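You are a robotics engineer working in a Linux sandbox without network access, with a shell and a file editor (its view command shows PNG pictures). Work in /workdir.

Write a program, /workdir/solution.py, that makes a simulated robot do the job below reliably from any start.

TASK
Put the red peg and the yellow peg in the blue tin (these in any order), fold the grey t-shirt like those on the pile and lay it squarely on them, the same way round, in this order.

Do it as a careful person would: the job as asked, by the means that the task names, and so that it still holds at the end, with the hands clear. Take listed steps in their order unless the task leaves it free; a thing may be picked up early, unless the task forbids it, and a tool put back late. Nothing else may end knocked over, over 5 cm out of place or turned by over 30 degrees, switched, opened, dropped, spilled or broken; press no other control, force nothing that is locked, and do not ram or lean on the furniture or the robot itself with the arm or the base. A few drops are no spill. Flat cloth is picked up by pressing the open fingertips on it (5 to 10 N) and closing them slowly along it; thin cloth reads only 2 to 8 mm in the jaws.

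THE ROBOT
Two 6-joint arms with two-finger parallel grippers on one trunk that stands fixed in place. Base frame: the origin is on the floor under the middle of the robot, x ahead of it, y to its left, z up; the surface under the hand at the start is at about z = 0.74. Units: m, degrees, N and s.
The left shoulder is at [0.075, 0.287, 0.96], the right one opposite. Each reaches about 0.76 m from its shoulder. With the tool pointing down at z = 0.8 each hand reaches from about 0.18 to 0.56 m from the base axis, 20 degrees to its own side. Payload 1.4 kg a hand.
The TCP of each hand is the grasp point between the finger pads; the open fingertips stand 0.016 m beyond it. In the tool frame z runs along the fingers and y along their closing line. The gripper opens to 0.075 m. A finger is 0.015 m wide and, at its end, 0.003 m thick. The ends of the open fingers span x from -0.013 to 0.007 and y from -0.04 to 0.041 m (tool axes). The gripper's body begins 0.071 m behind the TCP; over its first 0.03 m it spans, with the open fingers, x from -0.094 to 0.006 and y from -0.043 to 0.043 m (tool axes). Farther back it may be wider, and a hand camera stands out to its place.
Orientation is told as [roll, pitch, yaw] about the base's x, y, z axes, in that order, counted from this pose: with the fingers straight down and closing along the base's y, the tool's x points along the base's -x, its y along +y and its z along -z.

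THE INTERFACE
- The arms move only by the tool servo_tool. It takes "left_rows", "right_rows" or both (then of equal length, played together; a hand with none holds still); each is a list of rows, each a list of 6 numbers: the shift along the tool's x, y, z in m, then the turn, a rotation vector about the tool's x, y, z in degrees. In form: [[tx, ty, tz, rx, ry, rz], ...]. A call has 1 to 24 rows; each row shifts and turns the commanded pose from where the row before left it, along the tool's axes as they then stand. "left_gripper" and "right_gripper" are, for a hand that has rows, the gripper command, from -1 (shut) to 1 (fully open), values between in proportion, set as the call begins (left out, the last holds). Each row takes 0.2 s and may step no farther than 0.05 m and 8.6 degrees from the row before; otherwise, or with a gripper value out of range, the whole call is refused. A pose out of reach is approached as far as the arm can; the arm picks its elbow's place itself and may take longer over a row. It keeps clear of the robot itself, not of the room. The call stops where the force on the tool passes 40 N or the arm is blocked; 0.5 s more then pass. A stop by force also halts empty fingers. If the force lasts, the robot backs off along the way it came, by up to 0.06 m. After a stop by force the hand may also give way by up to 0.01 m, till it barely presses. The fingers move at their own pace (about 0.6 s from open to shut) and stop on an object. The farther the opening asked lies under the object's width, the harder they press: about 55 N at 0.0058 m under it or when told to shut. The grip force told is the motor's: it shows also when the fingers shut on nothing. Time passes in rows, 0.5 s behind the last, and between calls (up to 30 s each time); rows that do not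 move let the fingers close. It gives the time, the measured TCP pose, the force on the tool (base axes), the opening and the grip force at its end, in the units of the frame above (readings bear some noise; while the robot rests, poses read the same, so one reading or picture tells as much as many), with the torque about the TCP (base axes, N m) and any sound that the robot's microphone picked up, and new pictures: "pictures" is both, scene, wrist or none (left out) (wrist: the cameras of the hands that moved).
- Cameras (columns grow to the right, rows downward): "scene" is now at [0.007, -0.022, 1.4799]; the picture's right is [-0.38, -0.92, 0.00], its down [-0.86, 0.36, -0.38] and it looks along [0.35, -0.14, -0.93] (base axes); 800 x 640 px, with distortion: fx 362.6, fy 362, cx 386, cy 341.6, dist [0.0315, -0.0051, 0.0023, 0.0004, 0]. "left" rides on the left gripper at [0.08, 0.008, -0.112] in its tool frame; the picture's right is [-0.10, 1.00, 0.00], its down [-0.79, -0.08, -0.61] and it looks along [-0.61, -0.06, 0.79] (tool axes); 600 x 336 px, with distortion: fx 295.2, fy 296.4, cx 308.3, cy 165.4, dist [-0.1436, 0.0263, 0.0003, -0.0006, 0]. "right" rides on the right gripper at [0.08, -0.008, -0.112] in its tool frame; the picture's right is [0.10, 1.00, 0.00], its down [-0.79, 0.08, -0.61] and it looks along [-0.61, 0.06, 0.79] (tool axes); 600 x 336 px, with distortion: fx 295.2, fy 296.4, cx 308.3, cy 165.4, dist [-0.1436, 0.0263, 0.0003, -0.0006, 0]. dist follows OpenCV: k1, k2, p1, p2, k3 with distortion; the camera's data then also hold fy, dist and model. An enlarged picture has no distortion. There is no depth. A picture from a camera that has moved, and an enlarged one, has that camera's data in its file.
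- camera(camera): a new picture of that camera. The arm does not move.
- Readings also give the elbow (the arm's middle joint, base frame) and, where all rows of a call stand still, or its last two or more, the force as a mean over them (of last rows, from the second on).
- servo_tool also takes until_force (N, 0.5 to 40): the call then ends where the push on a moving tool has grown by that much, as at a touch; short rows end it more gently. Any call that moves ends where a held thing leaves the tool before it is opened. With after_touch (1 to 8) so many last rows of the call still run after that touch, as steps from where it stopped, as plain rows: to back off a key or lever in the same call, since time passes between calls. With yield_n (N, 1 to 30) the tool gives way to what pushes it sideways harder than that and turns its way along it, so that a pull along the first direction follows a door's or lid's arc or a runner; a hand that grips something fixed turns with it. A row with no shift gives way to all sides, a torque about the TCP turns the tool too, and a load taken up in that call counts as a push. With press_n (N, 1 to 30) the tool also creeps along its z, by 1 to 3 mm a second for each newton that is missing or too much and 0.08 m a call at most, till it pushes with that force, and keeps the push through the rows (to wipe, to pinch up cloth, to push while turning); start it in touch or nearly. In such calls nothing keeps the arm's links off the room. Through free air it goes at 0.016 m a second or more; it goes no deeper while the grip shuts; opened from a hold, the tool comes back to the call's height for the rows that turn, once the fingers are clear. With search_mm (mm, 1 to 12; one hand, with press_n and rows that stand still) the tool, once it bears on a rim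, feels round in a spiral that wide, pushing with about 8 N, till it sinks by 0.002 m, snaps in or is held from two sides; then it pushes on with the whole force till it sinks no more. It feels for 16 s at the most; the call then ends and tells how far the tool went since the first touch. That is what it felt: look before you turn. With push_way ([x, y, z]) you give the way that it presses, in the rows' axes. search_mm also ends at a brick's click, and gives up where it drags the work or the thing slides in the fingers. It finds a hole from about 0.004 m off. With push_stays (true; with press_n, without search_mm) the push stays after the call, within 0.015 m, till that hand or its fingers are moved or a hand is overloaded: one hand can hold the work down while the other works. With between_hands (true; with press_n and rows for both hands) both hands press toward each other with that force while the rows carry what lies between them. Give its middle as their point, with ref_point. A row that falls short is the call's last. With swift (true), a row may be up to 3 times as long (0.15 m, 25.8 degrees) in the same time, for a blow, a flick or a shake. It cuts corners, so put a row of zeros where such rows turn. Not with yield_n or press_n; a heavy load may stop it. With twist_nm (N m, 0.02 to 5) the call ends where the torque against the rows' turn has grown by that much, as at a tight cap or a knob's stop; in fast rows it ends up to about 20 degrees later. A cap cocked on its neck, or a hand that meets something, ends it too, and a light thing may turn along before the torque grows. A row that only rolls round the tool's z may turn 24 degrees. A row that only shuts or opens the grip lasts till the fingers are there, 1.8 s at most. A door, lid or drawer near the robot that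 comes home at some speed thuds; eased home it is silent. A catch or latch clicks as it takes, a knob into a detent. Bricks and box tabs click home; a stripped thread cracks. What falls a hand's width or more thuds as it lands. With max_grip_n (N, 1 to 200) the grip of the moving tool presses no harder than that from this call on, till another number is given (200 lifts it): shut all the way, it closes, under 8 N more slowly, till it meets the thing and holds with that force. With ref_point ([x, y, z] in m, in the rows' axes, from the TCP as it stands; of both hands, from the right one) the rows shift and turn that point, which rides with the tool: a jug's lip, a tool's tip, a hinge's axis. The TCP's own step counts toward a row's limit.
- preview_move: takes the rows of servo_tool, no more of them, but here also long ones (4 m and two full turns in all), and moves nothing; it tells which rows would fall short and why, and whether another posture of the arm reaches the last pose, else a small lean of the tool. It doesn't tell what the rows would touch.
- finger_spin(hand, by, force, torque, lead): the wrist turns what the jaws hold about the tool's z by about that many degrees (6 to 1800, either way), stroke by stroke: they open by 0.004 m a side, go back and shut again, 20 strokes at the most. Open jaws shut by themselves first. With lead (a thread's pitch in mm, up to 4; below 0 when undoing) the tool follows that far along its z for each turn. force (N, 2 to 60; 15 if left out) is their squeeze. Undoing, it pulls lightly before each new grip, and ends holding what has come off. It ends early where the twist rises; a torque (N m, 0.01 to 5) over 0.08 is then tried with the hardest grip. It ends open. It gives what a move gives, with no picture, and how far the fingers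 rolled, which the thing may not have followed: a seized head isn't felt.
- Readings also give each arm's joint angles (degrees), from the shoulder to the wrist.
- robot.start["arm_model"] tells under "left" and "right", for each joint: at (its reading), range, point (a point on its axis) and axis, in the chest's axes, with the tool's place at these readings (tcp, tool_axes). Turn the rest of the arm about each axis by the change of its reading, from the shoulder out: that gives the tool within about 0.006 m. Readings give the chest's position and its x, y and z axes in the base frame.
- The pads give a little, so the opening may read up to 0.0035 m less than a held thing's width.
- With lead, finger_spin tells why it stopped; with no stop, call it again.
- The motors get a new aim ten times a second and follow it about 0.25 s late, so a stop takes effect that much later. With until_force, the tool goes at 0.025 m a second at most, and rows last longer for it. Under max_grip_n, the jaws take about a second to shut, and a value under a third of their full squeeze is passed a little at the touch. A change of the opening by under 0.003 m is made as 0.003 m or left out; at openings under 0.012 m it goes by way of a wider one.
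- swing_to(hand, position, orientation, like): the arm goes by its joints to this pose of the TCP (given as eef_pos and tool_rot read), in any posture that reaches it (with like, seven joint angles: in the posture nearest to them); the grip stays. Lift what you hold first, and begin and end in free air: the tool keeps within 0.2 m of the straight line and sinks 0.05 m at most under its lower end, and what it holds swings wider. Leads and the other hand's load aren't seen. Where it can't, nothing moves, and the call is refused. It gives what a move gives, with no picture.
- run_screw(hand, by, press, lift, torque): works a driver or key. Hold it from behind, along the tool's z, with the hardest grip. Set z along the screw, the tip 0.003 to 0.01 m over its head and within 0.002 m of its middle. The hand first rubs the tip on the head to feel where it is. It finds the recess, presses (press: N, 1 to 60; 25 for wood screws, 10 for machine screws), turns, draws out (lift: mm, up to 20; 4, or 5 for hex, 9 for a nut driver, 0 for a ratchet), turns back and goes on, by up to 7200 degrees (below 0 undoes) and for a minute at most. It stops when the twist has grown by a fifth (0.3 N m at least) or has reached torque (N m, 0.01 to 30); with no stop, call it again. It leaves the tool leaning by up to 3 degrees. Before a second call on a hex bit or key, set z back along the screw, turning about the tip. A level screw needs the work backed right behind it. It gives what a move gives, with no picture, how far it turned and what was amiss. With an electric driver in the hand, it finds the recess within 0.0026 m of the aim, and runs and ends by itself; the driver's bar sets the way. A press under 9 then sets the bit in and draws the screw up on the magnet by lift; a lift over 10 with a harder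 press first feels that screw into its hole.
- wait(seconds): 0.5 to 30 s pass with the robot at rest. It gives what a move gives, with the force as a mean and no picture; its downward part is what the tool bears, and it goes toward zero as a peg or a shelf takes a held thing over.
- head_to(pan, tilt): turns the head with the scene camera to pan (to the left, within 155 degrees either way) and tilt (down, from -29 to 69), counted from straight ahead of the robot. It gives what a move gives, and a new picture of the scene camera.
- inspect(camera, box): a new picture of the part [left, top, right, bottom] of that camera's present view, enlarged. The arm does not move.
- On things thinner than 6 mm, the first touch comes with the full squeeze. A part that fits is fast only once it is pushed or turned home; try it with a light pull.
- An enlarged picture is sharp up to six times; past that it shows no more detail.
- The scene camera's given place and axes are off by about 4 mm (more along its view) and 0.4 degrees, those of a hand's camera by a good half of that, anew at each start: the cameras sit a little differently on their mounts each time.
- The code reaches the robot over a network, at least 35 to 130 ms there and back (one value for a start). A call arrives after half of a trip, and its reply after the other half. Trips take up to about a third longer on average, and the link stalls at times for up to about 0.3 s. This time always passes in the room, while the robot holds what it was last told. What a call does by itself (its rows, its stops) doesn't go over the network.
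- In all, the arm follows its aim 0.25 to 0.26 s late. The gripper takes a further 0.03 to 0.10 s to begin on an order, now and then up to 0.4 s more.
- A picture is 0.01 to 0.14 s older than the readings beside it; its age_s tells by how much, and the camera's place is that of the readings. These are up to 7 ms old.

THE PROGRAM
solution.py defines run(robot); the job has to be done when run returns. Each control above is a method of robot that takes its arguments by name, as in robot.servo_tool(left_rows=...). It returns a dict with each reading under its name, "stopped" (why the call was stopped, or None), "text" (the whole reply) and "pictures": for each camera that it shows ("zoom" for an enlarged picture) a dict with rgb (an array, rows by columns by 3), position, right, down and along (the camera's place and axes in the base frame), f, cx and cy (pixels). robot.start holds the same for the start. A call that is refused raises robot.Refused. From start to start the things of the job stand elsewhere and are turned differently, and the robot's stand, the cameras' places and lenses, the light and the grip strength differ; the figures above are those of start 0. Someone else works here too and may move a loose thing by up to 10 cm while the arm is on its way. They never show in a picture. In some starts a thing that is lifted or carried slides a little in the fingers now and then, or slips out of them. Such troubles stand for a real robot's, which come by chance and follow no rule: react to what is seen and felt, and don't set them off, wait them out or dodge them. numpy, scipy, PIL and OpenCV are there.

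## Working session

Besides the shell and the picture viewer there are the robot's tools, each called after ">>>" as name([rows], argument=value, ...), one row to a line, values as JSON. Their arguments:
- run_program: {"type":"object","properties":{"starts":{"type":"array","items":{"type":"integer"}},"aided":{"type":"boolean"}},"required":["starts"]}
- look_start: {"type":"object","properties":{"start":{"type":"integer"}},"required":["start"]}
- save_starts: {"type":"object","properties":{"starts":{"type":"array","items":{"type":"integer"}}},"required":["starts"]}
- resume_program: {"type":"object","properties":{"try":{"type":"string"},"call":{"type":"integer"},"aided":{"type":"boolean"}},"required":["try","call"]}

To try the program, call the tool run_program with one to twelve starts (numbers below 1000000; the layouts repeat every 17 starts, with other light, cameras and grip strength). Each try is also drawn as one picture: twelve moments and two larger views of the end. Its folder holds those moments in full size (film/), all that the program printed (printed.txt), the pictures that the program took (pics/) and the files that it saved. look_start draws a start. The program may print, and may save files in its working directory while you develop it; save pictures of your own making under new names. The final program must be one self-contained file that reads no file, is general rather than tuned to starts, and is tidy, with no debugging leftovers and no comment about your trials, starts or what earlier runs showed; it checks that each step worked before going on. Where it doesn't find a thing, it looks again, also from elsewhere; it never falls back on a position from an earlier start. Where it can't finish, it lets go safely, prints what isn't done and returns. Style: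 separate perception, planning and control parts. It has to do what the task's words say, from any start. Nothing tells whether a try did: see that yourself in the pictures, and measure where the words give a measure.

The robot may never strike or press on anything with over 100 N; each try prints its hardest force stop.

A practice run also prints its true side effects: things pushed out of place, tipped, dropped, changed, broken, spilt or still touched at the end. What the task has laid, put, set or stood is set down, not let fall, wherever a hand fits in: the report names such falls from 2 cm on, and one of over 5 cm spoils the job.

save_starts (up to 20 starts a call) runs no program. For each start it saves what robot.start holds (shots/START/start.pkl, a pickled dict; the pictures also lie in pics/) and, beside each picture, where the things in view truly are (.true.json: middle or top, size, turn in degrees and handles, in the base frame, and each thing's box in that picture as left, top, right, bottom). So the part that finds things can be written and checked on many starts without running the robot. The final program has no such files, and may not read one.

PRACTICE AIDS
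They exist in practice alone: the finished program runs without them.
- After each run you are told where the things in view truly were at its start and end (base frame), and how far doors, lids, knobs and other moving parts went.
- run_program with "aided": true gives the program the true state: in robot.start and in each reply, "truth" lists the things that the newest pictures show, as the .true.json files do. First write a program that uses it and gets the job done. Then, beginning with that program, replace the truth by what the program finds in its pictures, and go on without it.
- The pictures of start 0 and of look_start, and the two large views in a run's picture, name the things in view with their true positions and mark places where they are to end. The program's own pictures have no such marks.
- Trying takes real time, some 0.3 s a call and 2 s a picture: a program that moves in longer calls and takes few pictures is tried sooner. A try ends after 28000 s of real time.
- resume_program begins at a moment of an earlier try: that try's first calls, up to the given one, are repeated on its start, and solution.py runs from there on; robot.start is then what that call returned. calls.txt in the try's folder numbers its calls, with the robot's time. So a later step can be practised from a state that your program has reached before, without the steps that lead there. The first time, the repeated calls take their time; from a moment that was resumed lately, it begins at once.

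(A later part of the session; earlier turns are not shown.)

>>> run_program(starts=[239,256,273,242,259,243,260,237,254,238,235,236])

```text
start 239: the program ran to its end; ended at 448 s after 252 calls; force stops 0; side effects: none; picture: runs/068_start239/film.png
truly, at the start (base frame, m): red peg middle [0.329, 0.105, 0.748], turned 145.0 degrees; peg tin top [0.618, 0.217, 0.744], turned -102.0 degrees; yellow peg middle [0.476, 0.113, 0.748], turned -65.0 degrees; grey t-shirt middle [0.494, -0.13, 0.742], its own corners (two of the hem, then the upper outer ends) [[0.234, -0.312, 0.742], [0.234, 0.052, 0.743], [0.621, 0.145, 0.743], [0.621, -0.405, 0.743]], the middle of its top edge [0.718, -0.13, 0.742], 100% lying open; hessian middle [0.382, 0.384, 0.759], its own corners [[0.364, 0.493, 0.743], [0.396, 0.396, 0.743], [0.467, 0.286, 0.743], [0.279, 0.369, 0.743]], 35% lying open; blue tin middle [0.618, 0.217, 0.757], turned -102.0 degrees; short fence middle [0.58, 0.42, 0.758], turned -90.0 degrees; short fence middle [0.63, 0.42, 0.758], turned -90.0 degrees; folded grey t-shirt middle [0.389, -0.505, 0.771], turned -81.0 degrees
truly, at the end (base frame, m): red peg middle [0.617, 0.23, 0.752], turned 172.0 degrees; peg tin top [0.618, 0.217, 0.744], turned -102.0 degrees; yellow peg middle [0.609, 0.198, 0.752], turned -13.0 degrees; grey t-shirt middle [0.367, -0.5, 0.793], its own corners (two of the hem, then the upper outer ends) [[0.495, -0.434, 0.795], [0.507, -0.514, 0.792], [0.33, -0.506, 0.79], [0.348, -0.447, 0.79]], the middle of its top edge [0.47, -0.485, 0.787], 30% lying open; hessian middle [0.382, 0.384, 0.759], its own corners [[0.364, 0.493, 0.743], [0.396, 0.396, 0.743], [0.467, 0.286, 0.743], [0.279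, 0.369, 0.743]], 35% lying open; folded grey t-shirt middle [0.389, -0.505, 0.771], turned -81.0 degrees; folded grey t-shirt middle [0.403, -0.504, 0.75], turned -83.0 degrees; short fence middle [0.58, 0.42, 0.758], turned -90.0 degrees

start 256: the program ran to its end; ended at 381 s after 222 calls; force stops 0; side effects: none; picture: runs/068_start256/film.png
truly, at the start (base frame, m): red peg middle [0.329, 0.105, 0.748], turned 145.0 degrees; peg tin top [0.618, 0.217, 0.744], turned -102.0 degrees; yellow peg middle [0.476, 0.113, 0.748], turned -65.0 degrees; grey t-shirt middle [0.494, -0.13, 0.742], its own corners (two of the hem, then the upper outer ends) [[0.234, -0.312, 0.742], [0.234, 0.052, 0.743], [0.621, 0.145, 0.743], [0.621, -0.405, 0.743]], the middle of its top edge [0.718, -0.13, 0.742], 100% lying open; hessian middle [0.382, 0.384, 0.759], its own corners [[0.364, 0.493, 0.743], [0.396, 0.396, 0.743], [0.467, 0.286, 0.743], [0.279, 0.369, 0.743]], 35% lying open; blue tin middle [0.618, 0.217, 0.757], turned -102.0 degrees; short fence middle [0.58, 0.42, 0.758], turned -90.0 degrees
truly, at the end (base frame, m): red peg middle [0.618, 0.229, 0.752], turned 169.0 degrees; peg tin top [0.618, 0.217, 0.744], turned -102.0 degrees; yellow peg middle [0.609, 0.199, 0.752], turned -15.0 degrees; grey t-shirt middle [0.376, -0.503, 0.793], its own corners (two of the hem, then the upper outer ends) [[0.495, -0.437, 0.792], [0.506, -0.525, 0.792], [0.352, -0.501, 0.791], [0.368, -0.529, 0.786]], the middle of its top edge [0.485, -0.481, 0.787], 28% lying open; hessian middle [0.382, 0.384, 0.759], its own corners [[0.364, 0.493, 0.743], [0.396, 0.396, 0.743], [0.467, 0.286, 0.743], [0.279, 0.369, 0.743]], 35% lying open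; folded grey t-shirt middle [0.389, -0.505, 0.771], turned -81.0 degrees; folded grey t-shirt middle [0.403, -0.504, 0.75], turned -83.0 degrees; short fence middle [0.58, 0.42, 0.758], turned -90.0 degrees

start 273: the program ran to its end; ended at 391 s after 225 calls; force stops 0; side effects: none; picture: runs/068_start273/film.png
truly, at the start (base frame, m): red peg middle [0.329, 0.105, 0.748], turned 145.0 degrees; peg tin top [0.618, 0.217, 0.744], turned -102.0 degrees; yellow peg middle [0.476, 0.113, 0.748], turned -65.0 degrees; grey t-shirt middle [0.494, -0.13, 0.742], its own corners (two of the hem, then the upper outer ends) [[0.234, -0.312, 0.742], [0.234, 0.052, 0.743], [0.621, 0.145, 0.743], [0.621, -0.405, 0.743]], the middle of its top edge [0.718, -0.13, 0.742], 100% lying open; hessian middle [0.382, 0.384, 0.759], its own corners [[0.364, 0.493, 0.743], [0.396, 0.396, 0.743], [0.467, 0.286, 0.743], [0.279, 0.369, 0.743]], 35% lying open; folded grey t-shirt middle [0.389, -0.505, 0.771], turned -81.0 degrees; blue tin middle [0.618, 0.217, 0.757], turned -102.0 degrees; folded grey t-shirt middle [0.403, -0.504, 0.75], turned -83.0 degrees
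truly, at the end (base frame, m): red peg middle [0.62, 0.23, 0.752], turned 177.0 degrees; peg tin top [0.618, 0.217, 0.744], turned -102.0 degrees; yellow peg middle [0.61, 0.199, 0.752], turned -13.0 degrees; grey t-shirt middle [0.378, -0.509, 0.793], its own corners (two of the hem, then the upper outer ends) [[0.503, -0.448, 0.794], [0.506, -0.528, 0.792], [0.35, -0.501, 0.79], [0.375, -0.546, 0.796]], the middle of its top edge [0.489, -0.489, 0.787], 28% lying open; hessian middle [0.382, 0.384, 0.759], its own corners [[0.364, 0.493, 0.743], [0.396, 0.396, 0.743], [0.467, 0.286, 0.743], [0.279, 0.369, 0.743]], 35% lying open; folded grey t-shirt middle [0.389, -0.505, 0.771], turned -81.0 degrees; folded grey t-shirt middle [0.403, -0.504, 0.75], turned -83.0 degrees; short fence middle [0.58, 0.42, 0.758], turned -90.0 degrees

start 242: the program ran to its end; ended at 389 s after 236 calls; force stops 0; side effects: none; picture: runs/068_start242/film.png
truly, at the start (base frame, m): red peg middle [0.332, 0.068, 0.748], turned -30.0 degrees; peg tin top [0.622, 0.171, 0.744], turned -95.0 degrees; yellow peg middle [0.44, 0.09, 0.748], turned -89.0 degrees; grey t-shirt middle [0.444, -0.18, 0.742], its own corners (two of the hem, then the upper outer ends) [[0.184, -0.362, 0.742], [0.184, 0.002, 0.743], [0.571, 0.095, 0.743], [0.571, -0.455, 0.743]], the middle of its top edge [0.668, -0.18, 0.742], 100% lying open; hessian middle [0.332, 0.334, 0.759], its own corners [[0.314, 0.443, 0.743], [0.346, 0.346, 0.743], [0.417, 0.236, 0.743], [0.229, 0.319, 0.743]], 35% lying open; short fence middle [0.53, 0.37, 0.758], turned -90.0 degrees; blue tin middle [0.622, 0.171, 0.757], turned -95.0 degrees; short fence middle [0.58, 0.37, 0.758],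 turned -90.0 degrees
truly, at the end (base frame, m): red peg middle [0.624, 0.184, 0.752], turned -4.0 degrees; peg tin top [0.627, 0.17, 0.744], turned -93.0 degrees; yellow peg middle [0.619, 0.154, 0.752], turned -6.0 degrees; grey t-shirt middle [0.371, -0.57, 0.794], its own corners (two of the hem, then the upper outer ends) [[0.496, -0.523, 0.79], [0.495, -0.604, 0.792], [0.346, -0.578, 0.789], [0.368, -0.556, 0.786]], the middle of its top edge [0.483, -0.575, 0.787], 29% lying open; hessian middle [0.332, 0.334, 0.759], its own corners [[0.314, 0.443, 0.743], [0.346, 0.346, 0.743], [0.417, 0.236, 0.743], [0.229, 0.319, 0.743]], 35% lying open; short fence middle [0.53, 0.37, 0.758], turned -90.0 degrees; folded grey t-shirt middle [0.383, -0.571, 0.771], turned -89.0 degrees; folded grey t-shirt middle [0.393, -0.578, 0.75], turned -92.0 degrees; long fence middle [0.495, 0.635, 0.759], turned -90.0 degrees; short fence middle [0.58, 0.37, 0.758], turned -90.0 degrees; long fence middle [0.545, 0.635, 0.758], turned -90.0 degrees

start 259: the program ran to its end; ended at 405 s after 256 calls; force stops 0; side effects: none; picture: runs/068_start259/film.png
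truly, at the start (base frame, m): red peg middle [0.332, 0.068, 0.748], turned -30.0 degrees; peg tin top [0.622, 0.171, 0.744], turned -95.0 degrees; yellow peg middle [0.44, 0.09, 0.748], turned -89.0 degrees; grey t-shirt middle [0.444, -0.18, 0.742], its own corners (two of the hem, then the upper outer ends) [[0.184, -0.362, 0.742], [0.184, 0.002, 0.743], [0.571, 0.095, 0.743], [0.571, -0.455, 0.743]], the middle of its top edge [0.668, -0.18, 0.742], 100% lying open; hessian middle [0.332, 0.334, 0.759], its own corners [[0.314, 0.443, 0.743], [0.346, 0.346, 0.743], [0.417, 0.236, 0.743], [0.229, 0.319, 0.743]], 35% lying open; short fence middle [0.53, 0.37, 0.758], turned -90.0 degrees; blue tin middle [0.622, 0.171, 0.757], turned -95.0 degrees; short fence middle [0.58, 0.37, 0.758], turned -90.0 degrees; folded grey t-shirt middle [0.384, -0.571, 0.771], turned -89.0 degrees
truly, at the end (base frame, m): red peg middle [0.625, 0.179, 0.752], turned -12.0 degrees; peg tin top [0.623, 0.17, 0.744], turned -94.0 degrees; yellow peg middle [0.624, 0.149, 0.752], turned -7.0 degrees; grey t-shirt middle [0.376, -0.569, 0.793], its own corners (two of the hem, then the upper outer ends) [[0.508, -0.527, 0.789], [0.504, -0.608, 0.794], [0.36, -0.571, 0.79], [0.377, -0.526, 0.792]], the middle of its top edge [0.481, -0.565, 0.787], 28% lying open; hessian middle [0.332, 0.334, 0.759], its own corners [[0.314, 0.443, 0.743], [0.346, 0.346, 0.743], [0.417, 0.236, 0.743], [0.229, 0.319, 0.743]], 35% lying open; short fence middle [0.53, 0.37, 0.758], turned -90.0 degrees; folded grey t-shirt middle [0.383, -0.571, 0.771], turned -89.0 degrees; folded grey t-shirt middle [0.393, -0.578, 0.75], turned -92.0 degrees; long fence middle [0.495, 0.635, 0.759], turned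 -90.0 degrees; short fence middle [0.58, 0.37, 0.758], turned -90.0 degrees; long fence middle [0.545, 0.635, 0.758], turned -90.0 degrees

start 243: the program ran to its end; ended at 391 s after 234 calls; force stops 0; side effects: none; picture: runs/068_start243/film.png
truly, at the start (base frame, m): red peg middle [0.237, 0.036, 0.748], turned -25.0 degrees; peg tin top [0.586, 0.18, 0.744], turned -97.0 degrees; yellow peg middle [0.376, 0.063, 0.748], turned -90.0 degrees; grey t-shirt middle [0.444, -0.18, 0.742], its own corners (two of the hem, then the upper outer ends) [[0.184, -0.362, 0.742], [0.184, 0.002, 0.743], [0.571, 0.095, 0.743], [0.571, -0.455, 0.743]], the middle of its top edge [0.668, -0.18, 0.742], 100% lying open; hessian middle [0.332, 0.334, 0.759], its own corners [[0.314, 0.443, 0.743], [0.346, 0.346, 0.743], [0.417, 0.236, 0.743], [0.229, 0.319, 0.743]], 35% lying open; blue tin middle [0.586, 0.18, 0.757], turned -97.0 degrees; short fence middle [0.53, 0.37, 0.758], turned -90.0 degrees; short fence middle [0.58, 0.37, 0.758], turned -90.0 degrees
truly, at the end (base frame, m): red peg middle [0.581, 0.195, 0.752], turned -9.0 degrees; peg tin top [0.586, 0.179, 0.744], turned -97.0 degrees; yellow peg middle [0.58, 0.168, 0.752], turned -8.0 degrees; grey t-shirt middle [0.371, -0.57, 0.792], its own corners (two of the hem, then the upper outer ends) [[0.486, -0.526, 0.791], [0.495, -0.602, 0.792], [0.366, -0.532, 0.792], [0.402, -0.598, 0.786]], the middle of its top edge [0.481, -0.566, 0.787], 28% lying open; hessian middle [0.332, 0.334, 0.759], its own corners [[0.314, 0.443, 0.743], [0.346, 0.346, 0.743], [0.417, 0.236, 0.743], [0.229, 0.319, 0.743]], 35% lying open; folded grey t-shirt middle [0.39, -0.578, 0.771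], turned -89.0 degrees; short fence middle [0.53, 0.37, 0.758], turned -90.0 degrees; folded grey t-shirt middle [0.4, -0.586, 0.75], turned -92.0 degrees; long fence middle [0.495, 0.635, 0.759], turned -90.0 degrees; short fence middle [0.58, 0.37, 0.758], turned -90.0 degrees; long fence middle [0.545, 0.635, 0.758], turned -90.0 degrees

start 260: the program ran to its end; ended at 376 s after 223 calls; force stops 0; side effects: none; picture: runs/068_start260/film.png
truly, at the start (base frame, m): red peg middle [0.237, 0.036, 0.748], turned -25.0 degrees; peg tin top [0.586, 0.18, 0.744], turned -97.0 degrees; yellow peg middle [0.376, 0.063, 0.748], turned -90.0 degrees; grey t-shirt middle [0.444, -0.18, 0.742], its own corners (two of the hem, then the upper outer ends) [[0.184, -0.362, 0.742], [0.184, 0.002, 0.743], [0.571, 0.095, 0.743], [0.571, -0.455, 0.743]], the middle of its top edge [0.668, -0.18, 0.742], 100% lying open; hessian middle [0.332, 0.334, 0.759], its own corners [[0.314, 0.443, 0.743], [0.346, 0.346, 0.743], [0.417, 0.236, 0.743], [0.229, 0.319, 0.743]], 35% lying open; blue tin middle [0.586, 0.18, 0.757], turned -97.0 degrees; short fence middle [0.53, 0.37, 0.758], turned -90.0 degrees; short fence middle [0.58, 0.37, 0.758], turned -90.0 degrees
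truly, at the end (base frame, m): red peg middle [0.585, 0.195, 0.752], turned -5.0 degrees; peg tin top [0.586, 0.18, 0.744], turned -97.0 degrees; yellow peg middle [0.584, 0.167, 0.752], turned -9.0 degrees; grey t-shirt middle [0.376, -0.582, 0.793], its own corners (two of the hem, then the upper outer ends) [[0.512, -0.535, 0.791], [0.511, -0.624, 0.795], [0.335, -0.597, 0.786], [0.383, -0.522, 0.79]], the middle of its top edge [0.478, -0.577, 0.787], 29% lying open; hessian middle [0.332, 0.334, 0.759], its own corners [[0.314, 0.443, 0.743], [0.346, 0.346, 0.743], [0.417, 0.236, 0.743], [0.229, 0.319, 0.743]], 35% lying open; folded grey t-shirt middle [0.39, -0.578, 0.771], turned -89.0 degrees; short fence middle [0.53, 0.37, 0.758], turned -90.0 degrees; folded grey t-shirt middle [0.4, -0.586, 0.75], turned -92.0 degrees; long fence middle [0.495, 0.635, 0.759], turned -90.0 degrees; short fence middle [0.58, 0.37, 0.758], turned -90.0 degrees; long fence middle [0.545, 0.635, 0.758], turned -90.0 degrees

start 237: the program ran to its end; ended at 374 s after 225 calls; force stops 0; side effects: none; picture: runs/068_start237/film.png
truly, at the start (base frame, m): red peg middle [0.305, 0.068, 0.748], turned -100.0 degrees; peg tin top [0.618, 0.17, 0.744], turned -74.0 degrees; yellow peg middle [0.429, 0.077, 0.748], turned -94.0 degrees; grey t-shirt middle [0.444, -0.18, 0.742], its own corners (two of the hem, then the upper outer ends) [[0.184, -0.362, 0.742], [0.184, 0.002, 0.743], [0.571, 0.095, 0.743], [0.571, -0.455, 0.743]], the middle of its top edge [0.668, -0.18, 0.742], 100% lying open; hessian middle [0.332, 0.334, 0.759], its own corners [[0.314, 0.443, 0.743], [0.346, 0.346, 0.743], [0.417, 0.236, 0.743], [0.229, 0.319, 0.743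]], 35% lying open; blue tin middle [0.618, 0.17, 0.757], turned -74.0 degrees
truly, at the end (base frame, m): red peg middle [0.612, 0.188, 0.752], turned 15.0 degrees; peg tin top [0.622, 0.17, 0.744], turned -72.0 degrees; yellow peg middle [0.624, 0.155, 0.752], turned 15.0 degrees; grey t-shirt middle [0.372, -0.575, 0.793], its own corners (two of the hem, then the upper outer ends) [[0.485, -0.526, 0.796], [0.493, -0.598, 0.792], [0.378, -0.528, 0.795], [0.375, -0.546, 0.787]], the middle of its top edge [0.486, -0.575, 0.788], 27% lying open; hessian middle [0.332, 0.334, 0.759], its own corners [[0.314, 0.443, 0.743], [0.346, 0.346, 0.743], [0.417, 0.236, 0.743], [0.229, 0.319, 0.743]], 35% lying open; short fence middle [0.53, 0.37, 0.758], turned -90.0 degrees; folded grey t-shirt middle [0.383, -0.576, 0.771], turned -83.0 degrees; folded grey t-shirt middle [0.397, -0.578, 0.75], turned -86.0 degrees; long fence middle [0.495, 0.635, 0.759], turned -90.0 degrees; short fence middle [0.58, 0.37, 0.758], turned -90.0 degrees; long fence middle [0.545, 0.635, 0.758], turned -90.0 degrees

start 254: the program ran to its end; ended at 378 s after 236 calls; force stops 0; side effects: none; picture: runs/068_start254/film.png
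truly, at the start (base frame, m): red peg middle [0.305, 0.068, 0.748], turned -100.0 degrees; peg tin top [0.618, 0.17, 0.744], turned -74.0 degrees; yellow peg middle [0.429, 0.077, 0.748], turned -94.0 degrees; grey t-shirt middle [0.444, -0.18, 0.742], its own corners (two of the hem, then the upper outer ends) [[0.184, -0.362, 0.742], [0.184, 0.002, 0.743], [0.571, 0.095, 0.743], [0.571, -0.455, 0.743]], the middle of its top edge [0.668, -0.18, 0.742], 100% lying open; hessian middle [0.332, 0.334, 0.759], its own corners [[0.314, 0.443, 0.743], [0.346, 0.346, 0.743], [0.417, 0.236, 0.743], [0.229, 0.319, 0.743]], 35% lying open; long fence middle [0.495, 0.635, 0.759], turned -90.0 degrees; short fence middle [0.53, 0.37, 0.758], turned -90.0 degrees; long fence middle [0.545, 0.635, 0.758], turned -90.0 degrees; short fence middle [0.58, 0.37, 0.758], turned -90.0 degrees; casting frame leaflet middle [0.734, 0.555, 0.873], turned -90.0 degrees
truly, at the end (base frame, m): red peg middle [0.608, 0.184, 0.752], turned 16.0 degrees; peg tin top [0.619, 0.169, 0.744], turned -73.0 degrees; yellow peg middle [0.618, 0.163, 0.752], turned 15.0 degrees; grey t-shirt middle [0.365, -0.573, 0.793], its own corners (two of the hem, then the upper outer ends) [[0.491, -0.505, 0.791], [0.499, -0.593, 0.793], [0.34, -0.563, 0.79], [0.354, -0.589, 0.788]], the middle of its top edge [0.468, -0.567, 0.787], 30% lying open; hessian middle [0.332, 0.334, 0.759], its own corners [[0.314, 0.443, 0.743], [0.346, 0.346, 0.743], [0.417, 0.236, 0.743], [0.229, 0.319, 0.743]], 35% lying open; short fence middle [0.53, 0.37, 0.758], turned -90.0 degrees; folded grey t-shirt middle [0.383, -0.576, 0.771], turned -83.0 degrees; folded grey t-shirt middle [0.397, -0.578, 0.75], turned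 -86.0 degrees; long fence middle [0.495, 0.635, 0.759], turned -90.0 degrees; short fence middle [0.58, 0.37, 0.758], turned -90.0 degrees; long fence middle [0.545, 0.635, 0.758], turned -90.0 degrees

start 238: the program ran to its end; ended at 394 s after 239 calls; force stops 0; side effects: none; picture: runs/068_start238/film.png
truly, at the start (base frame, m): red peg middle [0.343, 0.074, 0.748], turned -112.0 degrees; peg tin top [0.628, 0.171, 0.744], turned -102.0 degrees; yellow peg middle [0.43, 0.079, 0.748], turned -90.0 degrees; grey t-shirt middle [0.444, -0.18, 0.742], its own corners (two of the hem, then the upper outer ends) [[0.184, -0.362, 0.742], [0.184, 0.002, 0.743], [0.571, 0.095, 0.743], [0.571, -0.455, 0.743]], the middle of its top edge [0.668, -0.18, 0.742], 100% lying open; hessian middle [0.332, 0.334, 0.759], its own corners [[0.314, 0.443, 0.743], [0.346, 0.346, 0.743], [0.417, 0.236, 0.743], [0.229, 0.319, 0.743]], 35% lying open; long fence middle [0.495, 0.635, 0.759], turned -90.0 degrees; long fence middle [0.545, 0.635, 0.758], turned -90.0 degrees; short fence middle [0.53, 0.37, 0.758], turned -90.0 degrees; short fence middle [0.58, 0.37, 0.758], turned -90.0 degrees; casting frame leaflet middle [0.734, 0.555, 0.873], turned -90.0 degrees
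truly, at the end (base frame, m): red peg middle [0.631, 0.193, 0.752], turned -7.0 degrees; peg tin top [0.63, 0.17, 0.744], turned -101.0 degrees; yellow peg middle [0.628, 0.162, 0.752], turned -12.0 degrees; grey t-shirt middle [0.307, -0.54, 0.793], its own corners (two of the hem, then the upper outer ends) [[0.427, -0.495, 0.792], [0.429, -0.575, 0.793], [0.304, -0.49, 0.799], [0.321, -0.507, 0.793]], the middle of its top edge [0.419, -0.541, 0.787], 27% lying open; hessian middle [0.332, 0.334, 0.759], its own corners [[0.314, 0.443, 0.743], [0.346, 0.346, 0.743], [0.417, 0.236, 0.743], [0.229, 0.319, 0.743]], 35% lying open; folded grey t-shirt middle [0.317, -0.538, 0.771], turned -91.0 degrees; folded grey t-shirt middle [0.326, -0.547, 0.75], turned -93.0 degrees; short fence middle [0.53, 0.37, 0.758], turned -90.0 degrees; long fence middle [0.495, 0.635, 0.759], turned -90.0 degrees; short fence middle [0.58, 0.37, 0.758], turned -90.0 degrees; long fence middle [0.545, 0.635, 0.758], turned -90.0 degrees

start 235: the program ran to its end; ended at 378 s after 232 calls; force stops 0; side effects: none; picture: runs/068_start235/film.png
truly, at the start (base frame, m): red peg middle [0.333, 0.051, 0.748], turned -91.0 degrees; peg tin top [0.627, 0.185, 0.744], turned -80.0 degrees; yellow peg middle [0.411, 0.062, 0.748], turned -59.0 degrees; grey t-shirt middle [0.444, -0.18, 0.742], its own corners (two of the hem, then the upper outer ends) [[0.184, -0.362, 0.742], [0.184, 0.002, 0.743], [0.571, 0.095, 0.743], [0.571, -0.455, 0.743]], the middle of its top edge [0.668, -0.18, 0.742], 100% lying open; hessian middle [0.332, 0.334, 0.759], its own corners [[0.314, 0.443, 0.743], [0.346, 0.346, 0.743], [0.417, 0.236, 0.743], [0.229, 0.319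, 0.743]], 35% lying open; blue tin middle [0.627, 0.185, 0.757], turned -80.0 degrees; short fence middle [0.53, 0.37, 0.758], turned -90.0 degrees; short fence middle [0.58, 0.37, 0.758], turned -90.0 degrees; folded grey t-shirt middle [0.33, -0.564, 0.771], turned -76.0 degrees; folded grey t-shirt middle [0.344, -0.562, 0.75], turned -78.0 degrees
truly, at the end (base frame, m): red peg middle [0.619, 0.204, 0.752], turned 10.0 degrees; peg tin top [0.627, 0.185, 0.744], turned -80.0 degrees; yellow peg middle [0.627, 0.174, 0.752], turned 13.0 degrees; grey t-shirt middle [0.319, -0.564, 0.794], its own corners (two of the hem, then the upper outer ends) [[0.433, -0.496, 0.796], [0.453, -0.575, 0.793], [0.324, -0.52, 0.798], [0.33, -0.539, 0.786]], the middle of its top edge [0.424, -0.544, 0.787], 29% lying open; hessian middle [0.332, 0.334, 0.759], its own corners [[0.314, 0.443, 0.743], [0.346, 0.346, 0.743], [0.417, 0.236, 0.743], [0.229, 0.319, 0.743]], 35% lying open; folded grey t-shirt middle [0.33, -0.564, 0.771], turned -76.0 degrees; folded grey t-shirt middle [0.344, -0.562, 0.75], turned -78.0 degrees; short fence middle [0.53, 0.37, 0.758], turned -90.0 degrees; long fence middle [0.495, 0.635, 0.759], turned -90.0 degrees; short fence middle [0.58, 0.37, 0.758], turned -90.0 degrees; long fence middle [0.545, 0.635, 0.758], turned -90.0 degrees

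start 236: the program ran to its end; ended at 381 s after 226 calls; force stops 0; side effects: none; picture: runs/068_start236/film.png
truly, at the start (base frame, m): red peg middle [0.365, 0.068, 0.748], turned -105.0 degrees; peg tin top [0.695, 0.151, 0.744], turned -92.0 degrees; yellow peg middle [0.456, 0.092, 0.748], turned -76.0 degrees; grey t-shirt middle [0.494, -0.18, 0.742], its own corners (two of the hem, then the upper outer ends) [[0.234, -0.362, 0.742], [0.234, 0.002, 0.743], [0.621, 0.095, 0.743], [0.621, -0.455, 0.743]], the middle of its top edge [0.718, -0.18, 0.742], 100% lying open; hessian middle [0.382, 0.334, 0.759], its own corners [[0.364, 0.443, 0.743], [0.396, 0.346, 0.743], [0.467, 0.236, 0.743], [0.279, 0.319, 0.743]], 35% lying open; short fence middle [0.58, 0.37, 0.758], turned -90.0 degrees; short fence middle [0.63, 0.37, 0.758], turned -90.0 degrees; blue tin middle [0.695, 0.151, 0.757], turned -92.0 degrees
truly, at the end (base frame, m): red peg middle [0.703, 0.166, 0.752], turned -2.0 degrees; peg tin top [0.699, 0.15, 0.744], turned -92.0 degrees; yellow peg middle [0.703, 0.136, 0.752], turned -2.0 degrees; grey t-shirt middle [0.384, -0.569, 0.793], its own corners (two of the hem, then the upper outer ends) [[0.505, -0.534, 0.792], [0.513, -0.602, 0.793], [0.362, -0.536, 0.797], [0.407, -0.544, 0.787]], the middle of its top edge [0.49, -0.571, 0.787], 27% lying open; hessian middle [0.382, 0.334, 0.759], its own corners [[0.364, 0.443, 0.743], [0.396, 0.346, 0.743], [0.467, 0.236, 0.743], [0.279, 0.319, 0.743]], 35% lying open; folded grey t-shirt middle [0.401, -0.567, 0.771], turned -90.0 degrees; folded grey t-shirt middle [0.411, -0.575, 0.75], turned -92.0 degrees; short fence middle [0.58, 0.37, 0.758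], turned -90.0 degrees; long fence middle [0.545, 0.635, 0.759], turned -90.0 degrees
```

```bash
cd /workdir && cp solution.py tmp/solution_068.py && rm -rf src_B15 && cp -r src src_B15 && python dev/ends.py '068_start*' | cut -c1-80
```

```text
235 pile seen-true [0. 6.] -2.2 | 
236 pile seen-true [12.  9.] -1.5 | 
237 pile seen-true [3. 0.] -1.5 | 
238 pile seen-true [ 6. -5.] -1.0 | 
239 pile seen-true [-3.  5.] -2.1 | 
242 pile seen-true [-2. -5.] -1.2 | 
243 pile seen-true [  1. -10.] -2.6 | 
254 pile seen-true [2. 8.] -1.1 | 
256 pile seen-true [-5. -2.] -1.5 | 
259 pile seen-true [6. 7.] -1.6 | 
260 pile seen-true [-1. -8.] -2.1 | 
273 pile seen-true [3. 3.] -1.8 | 
```

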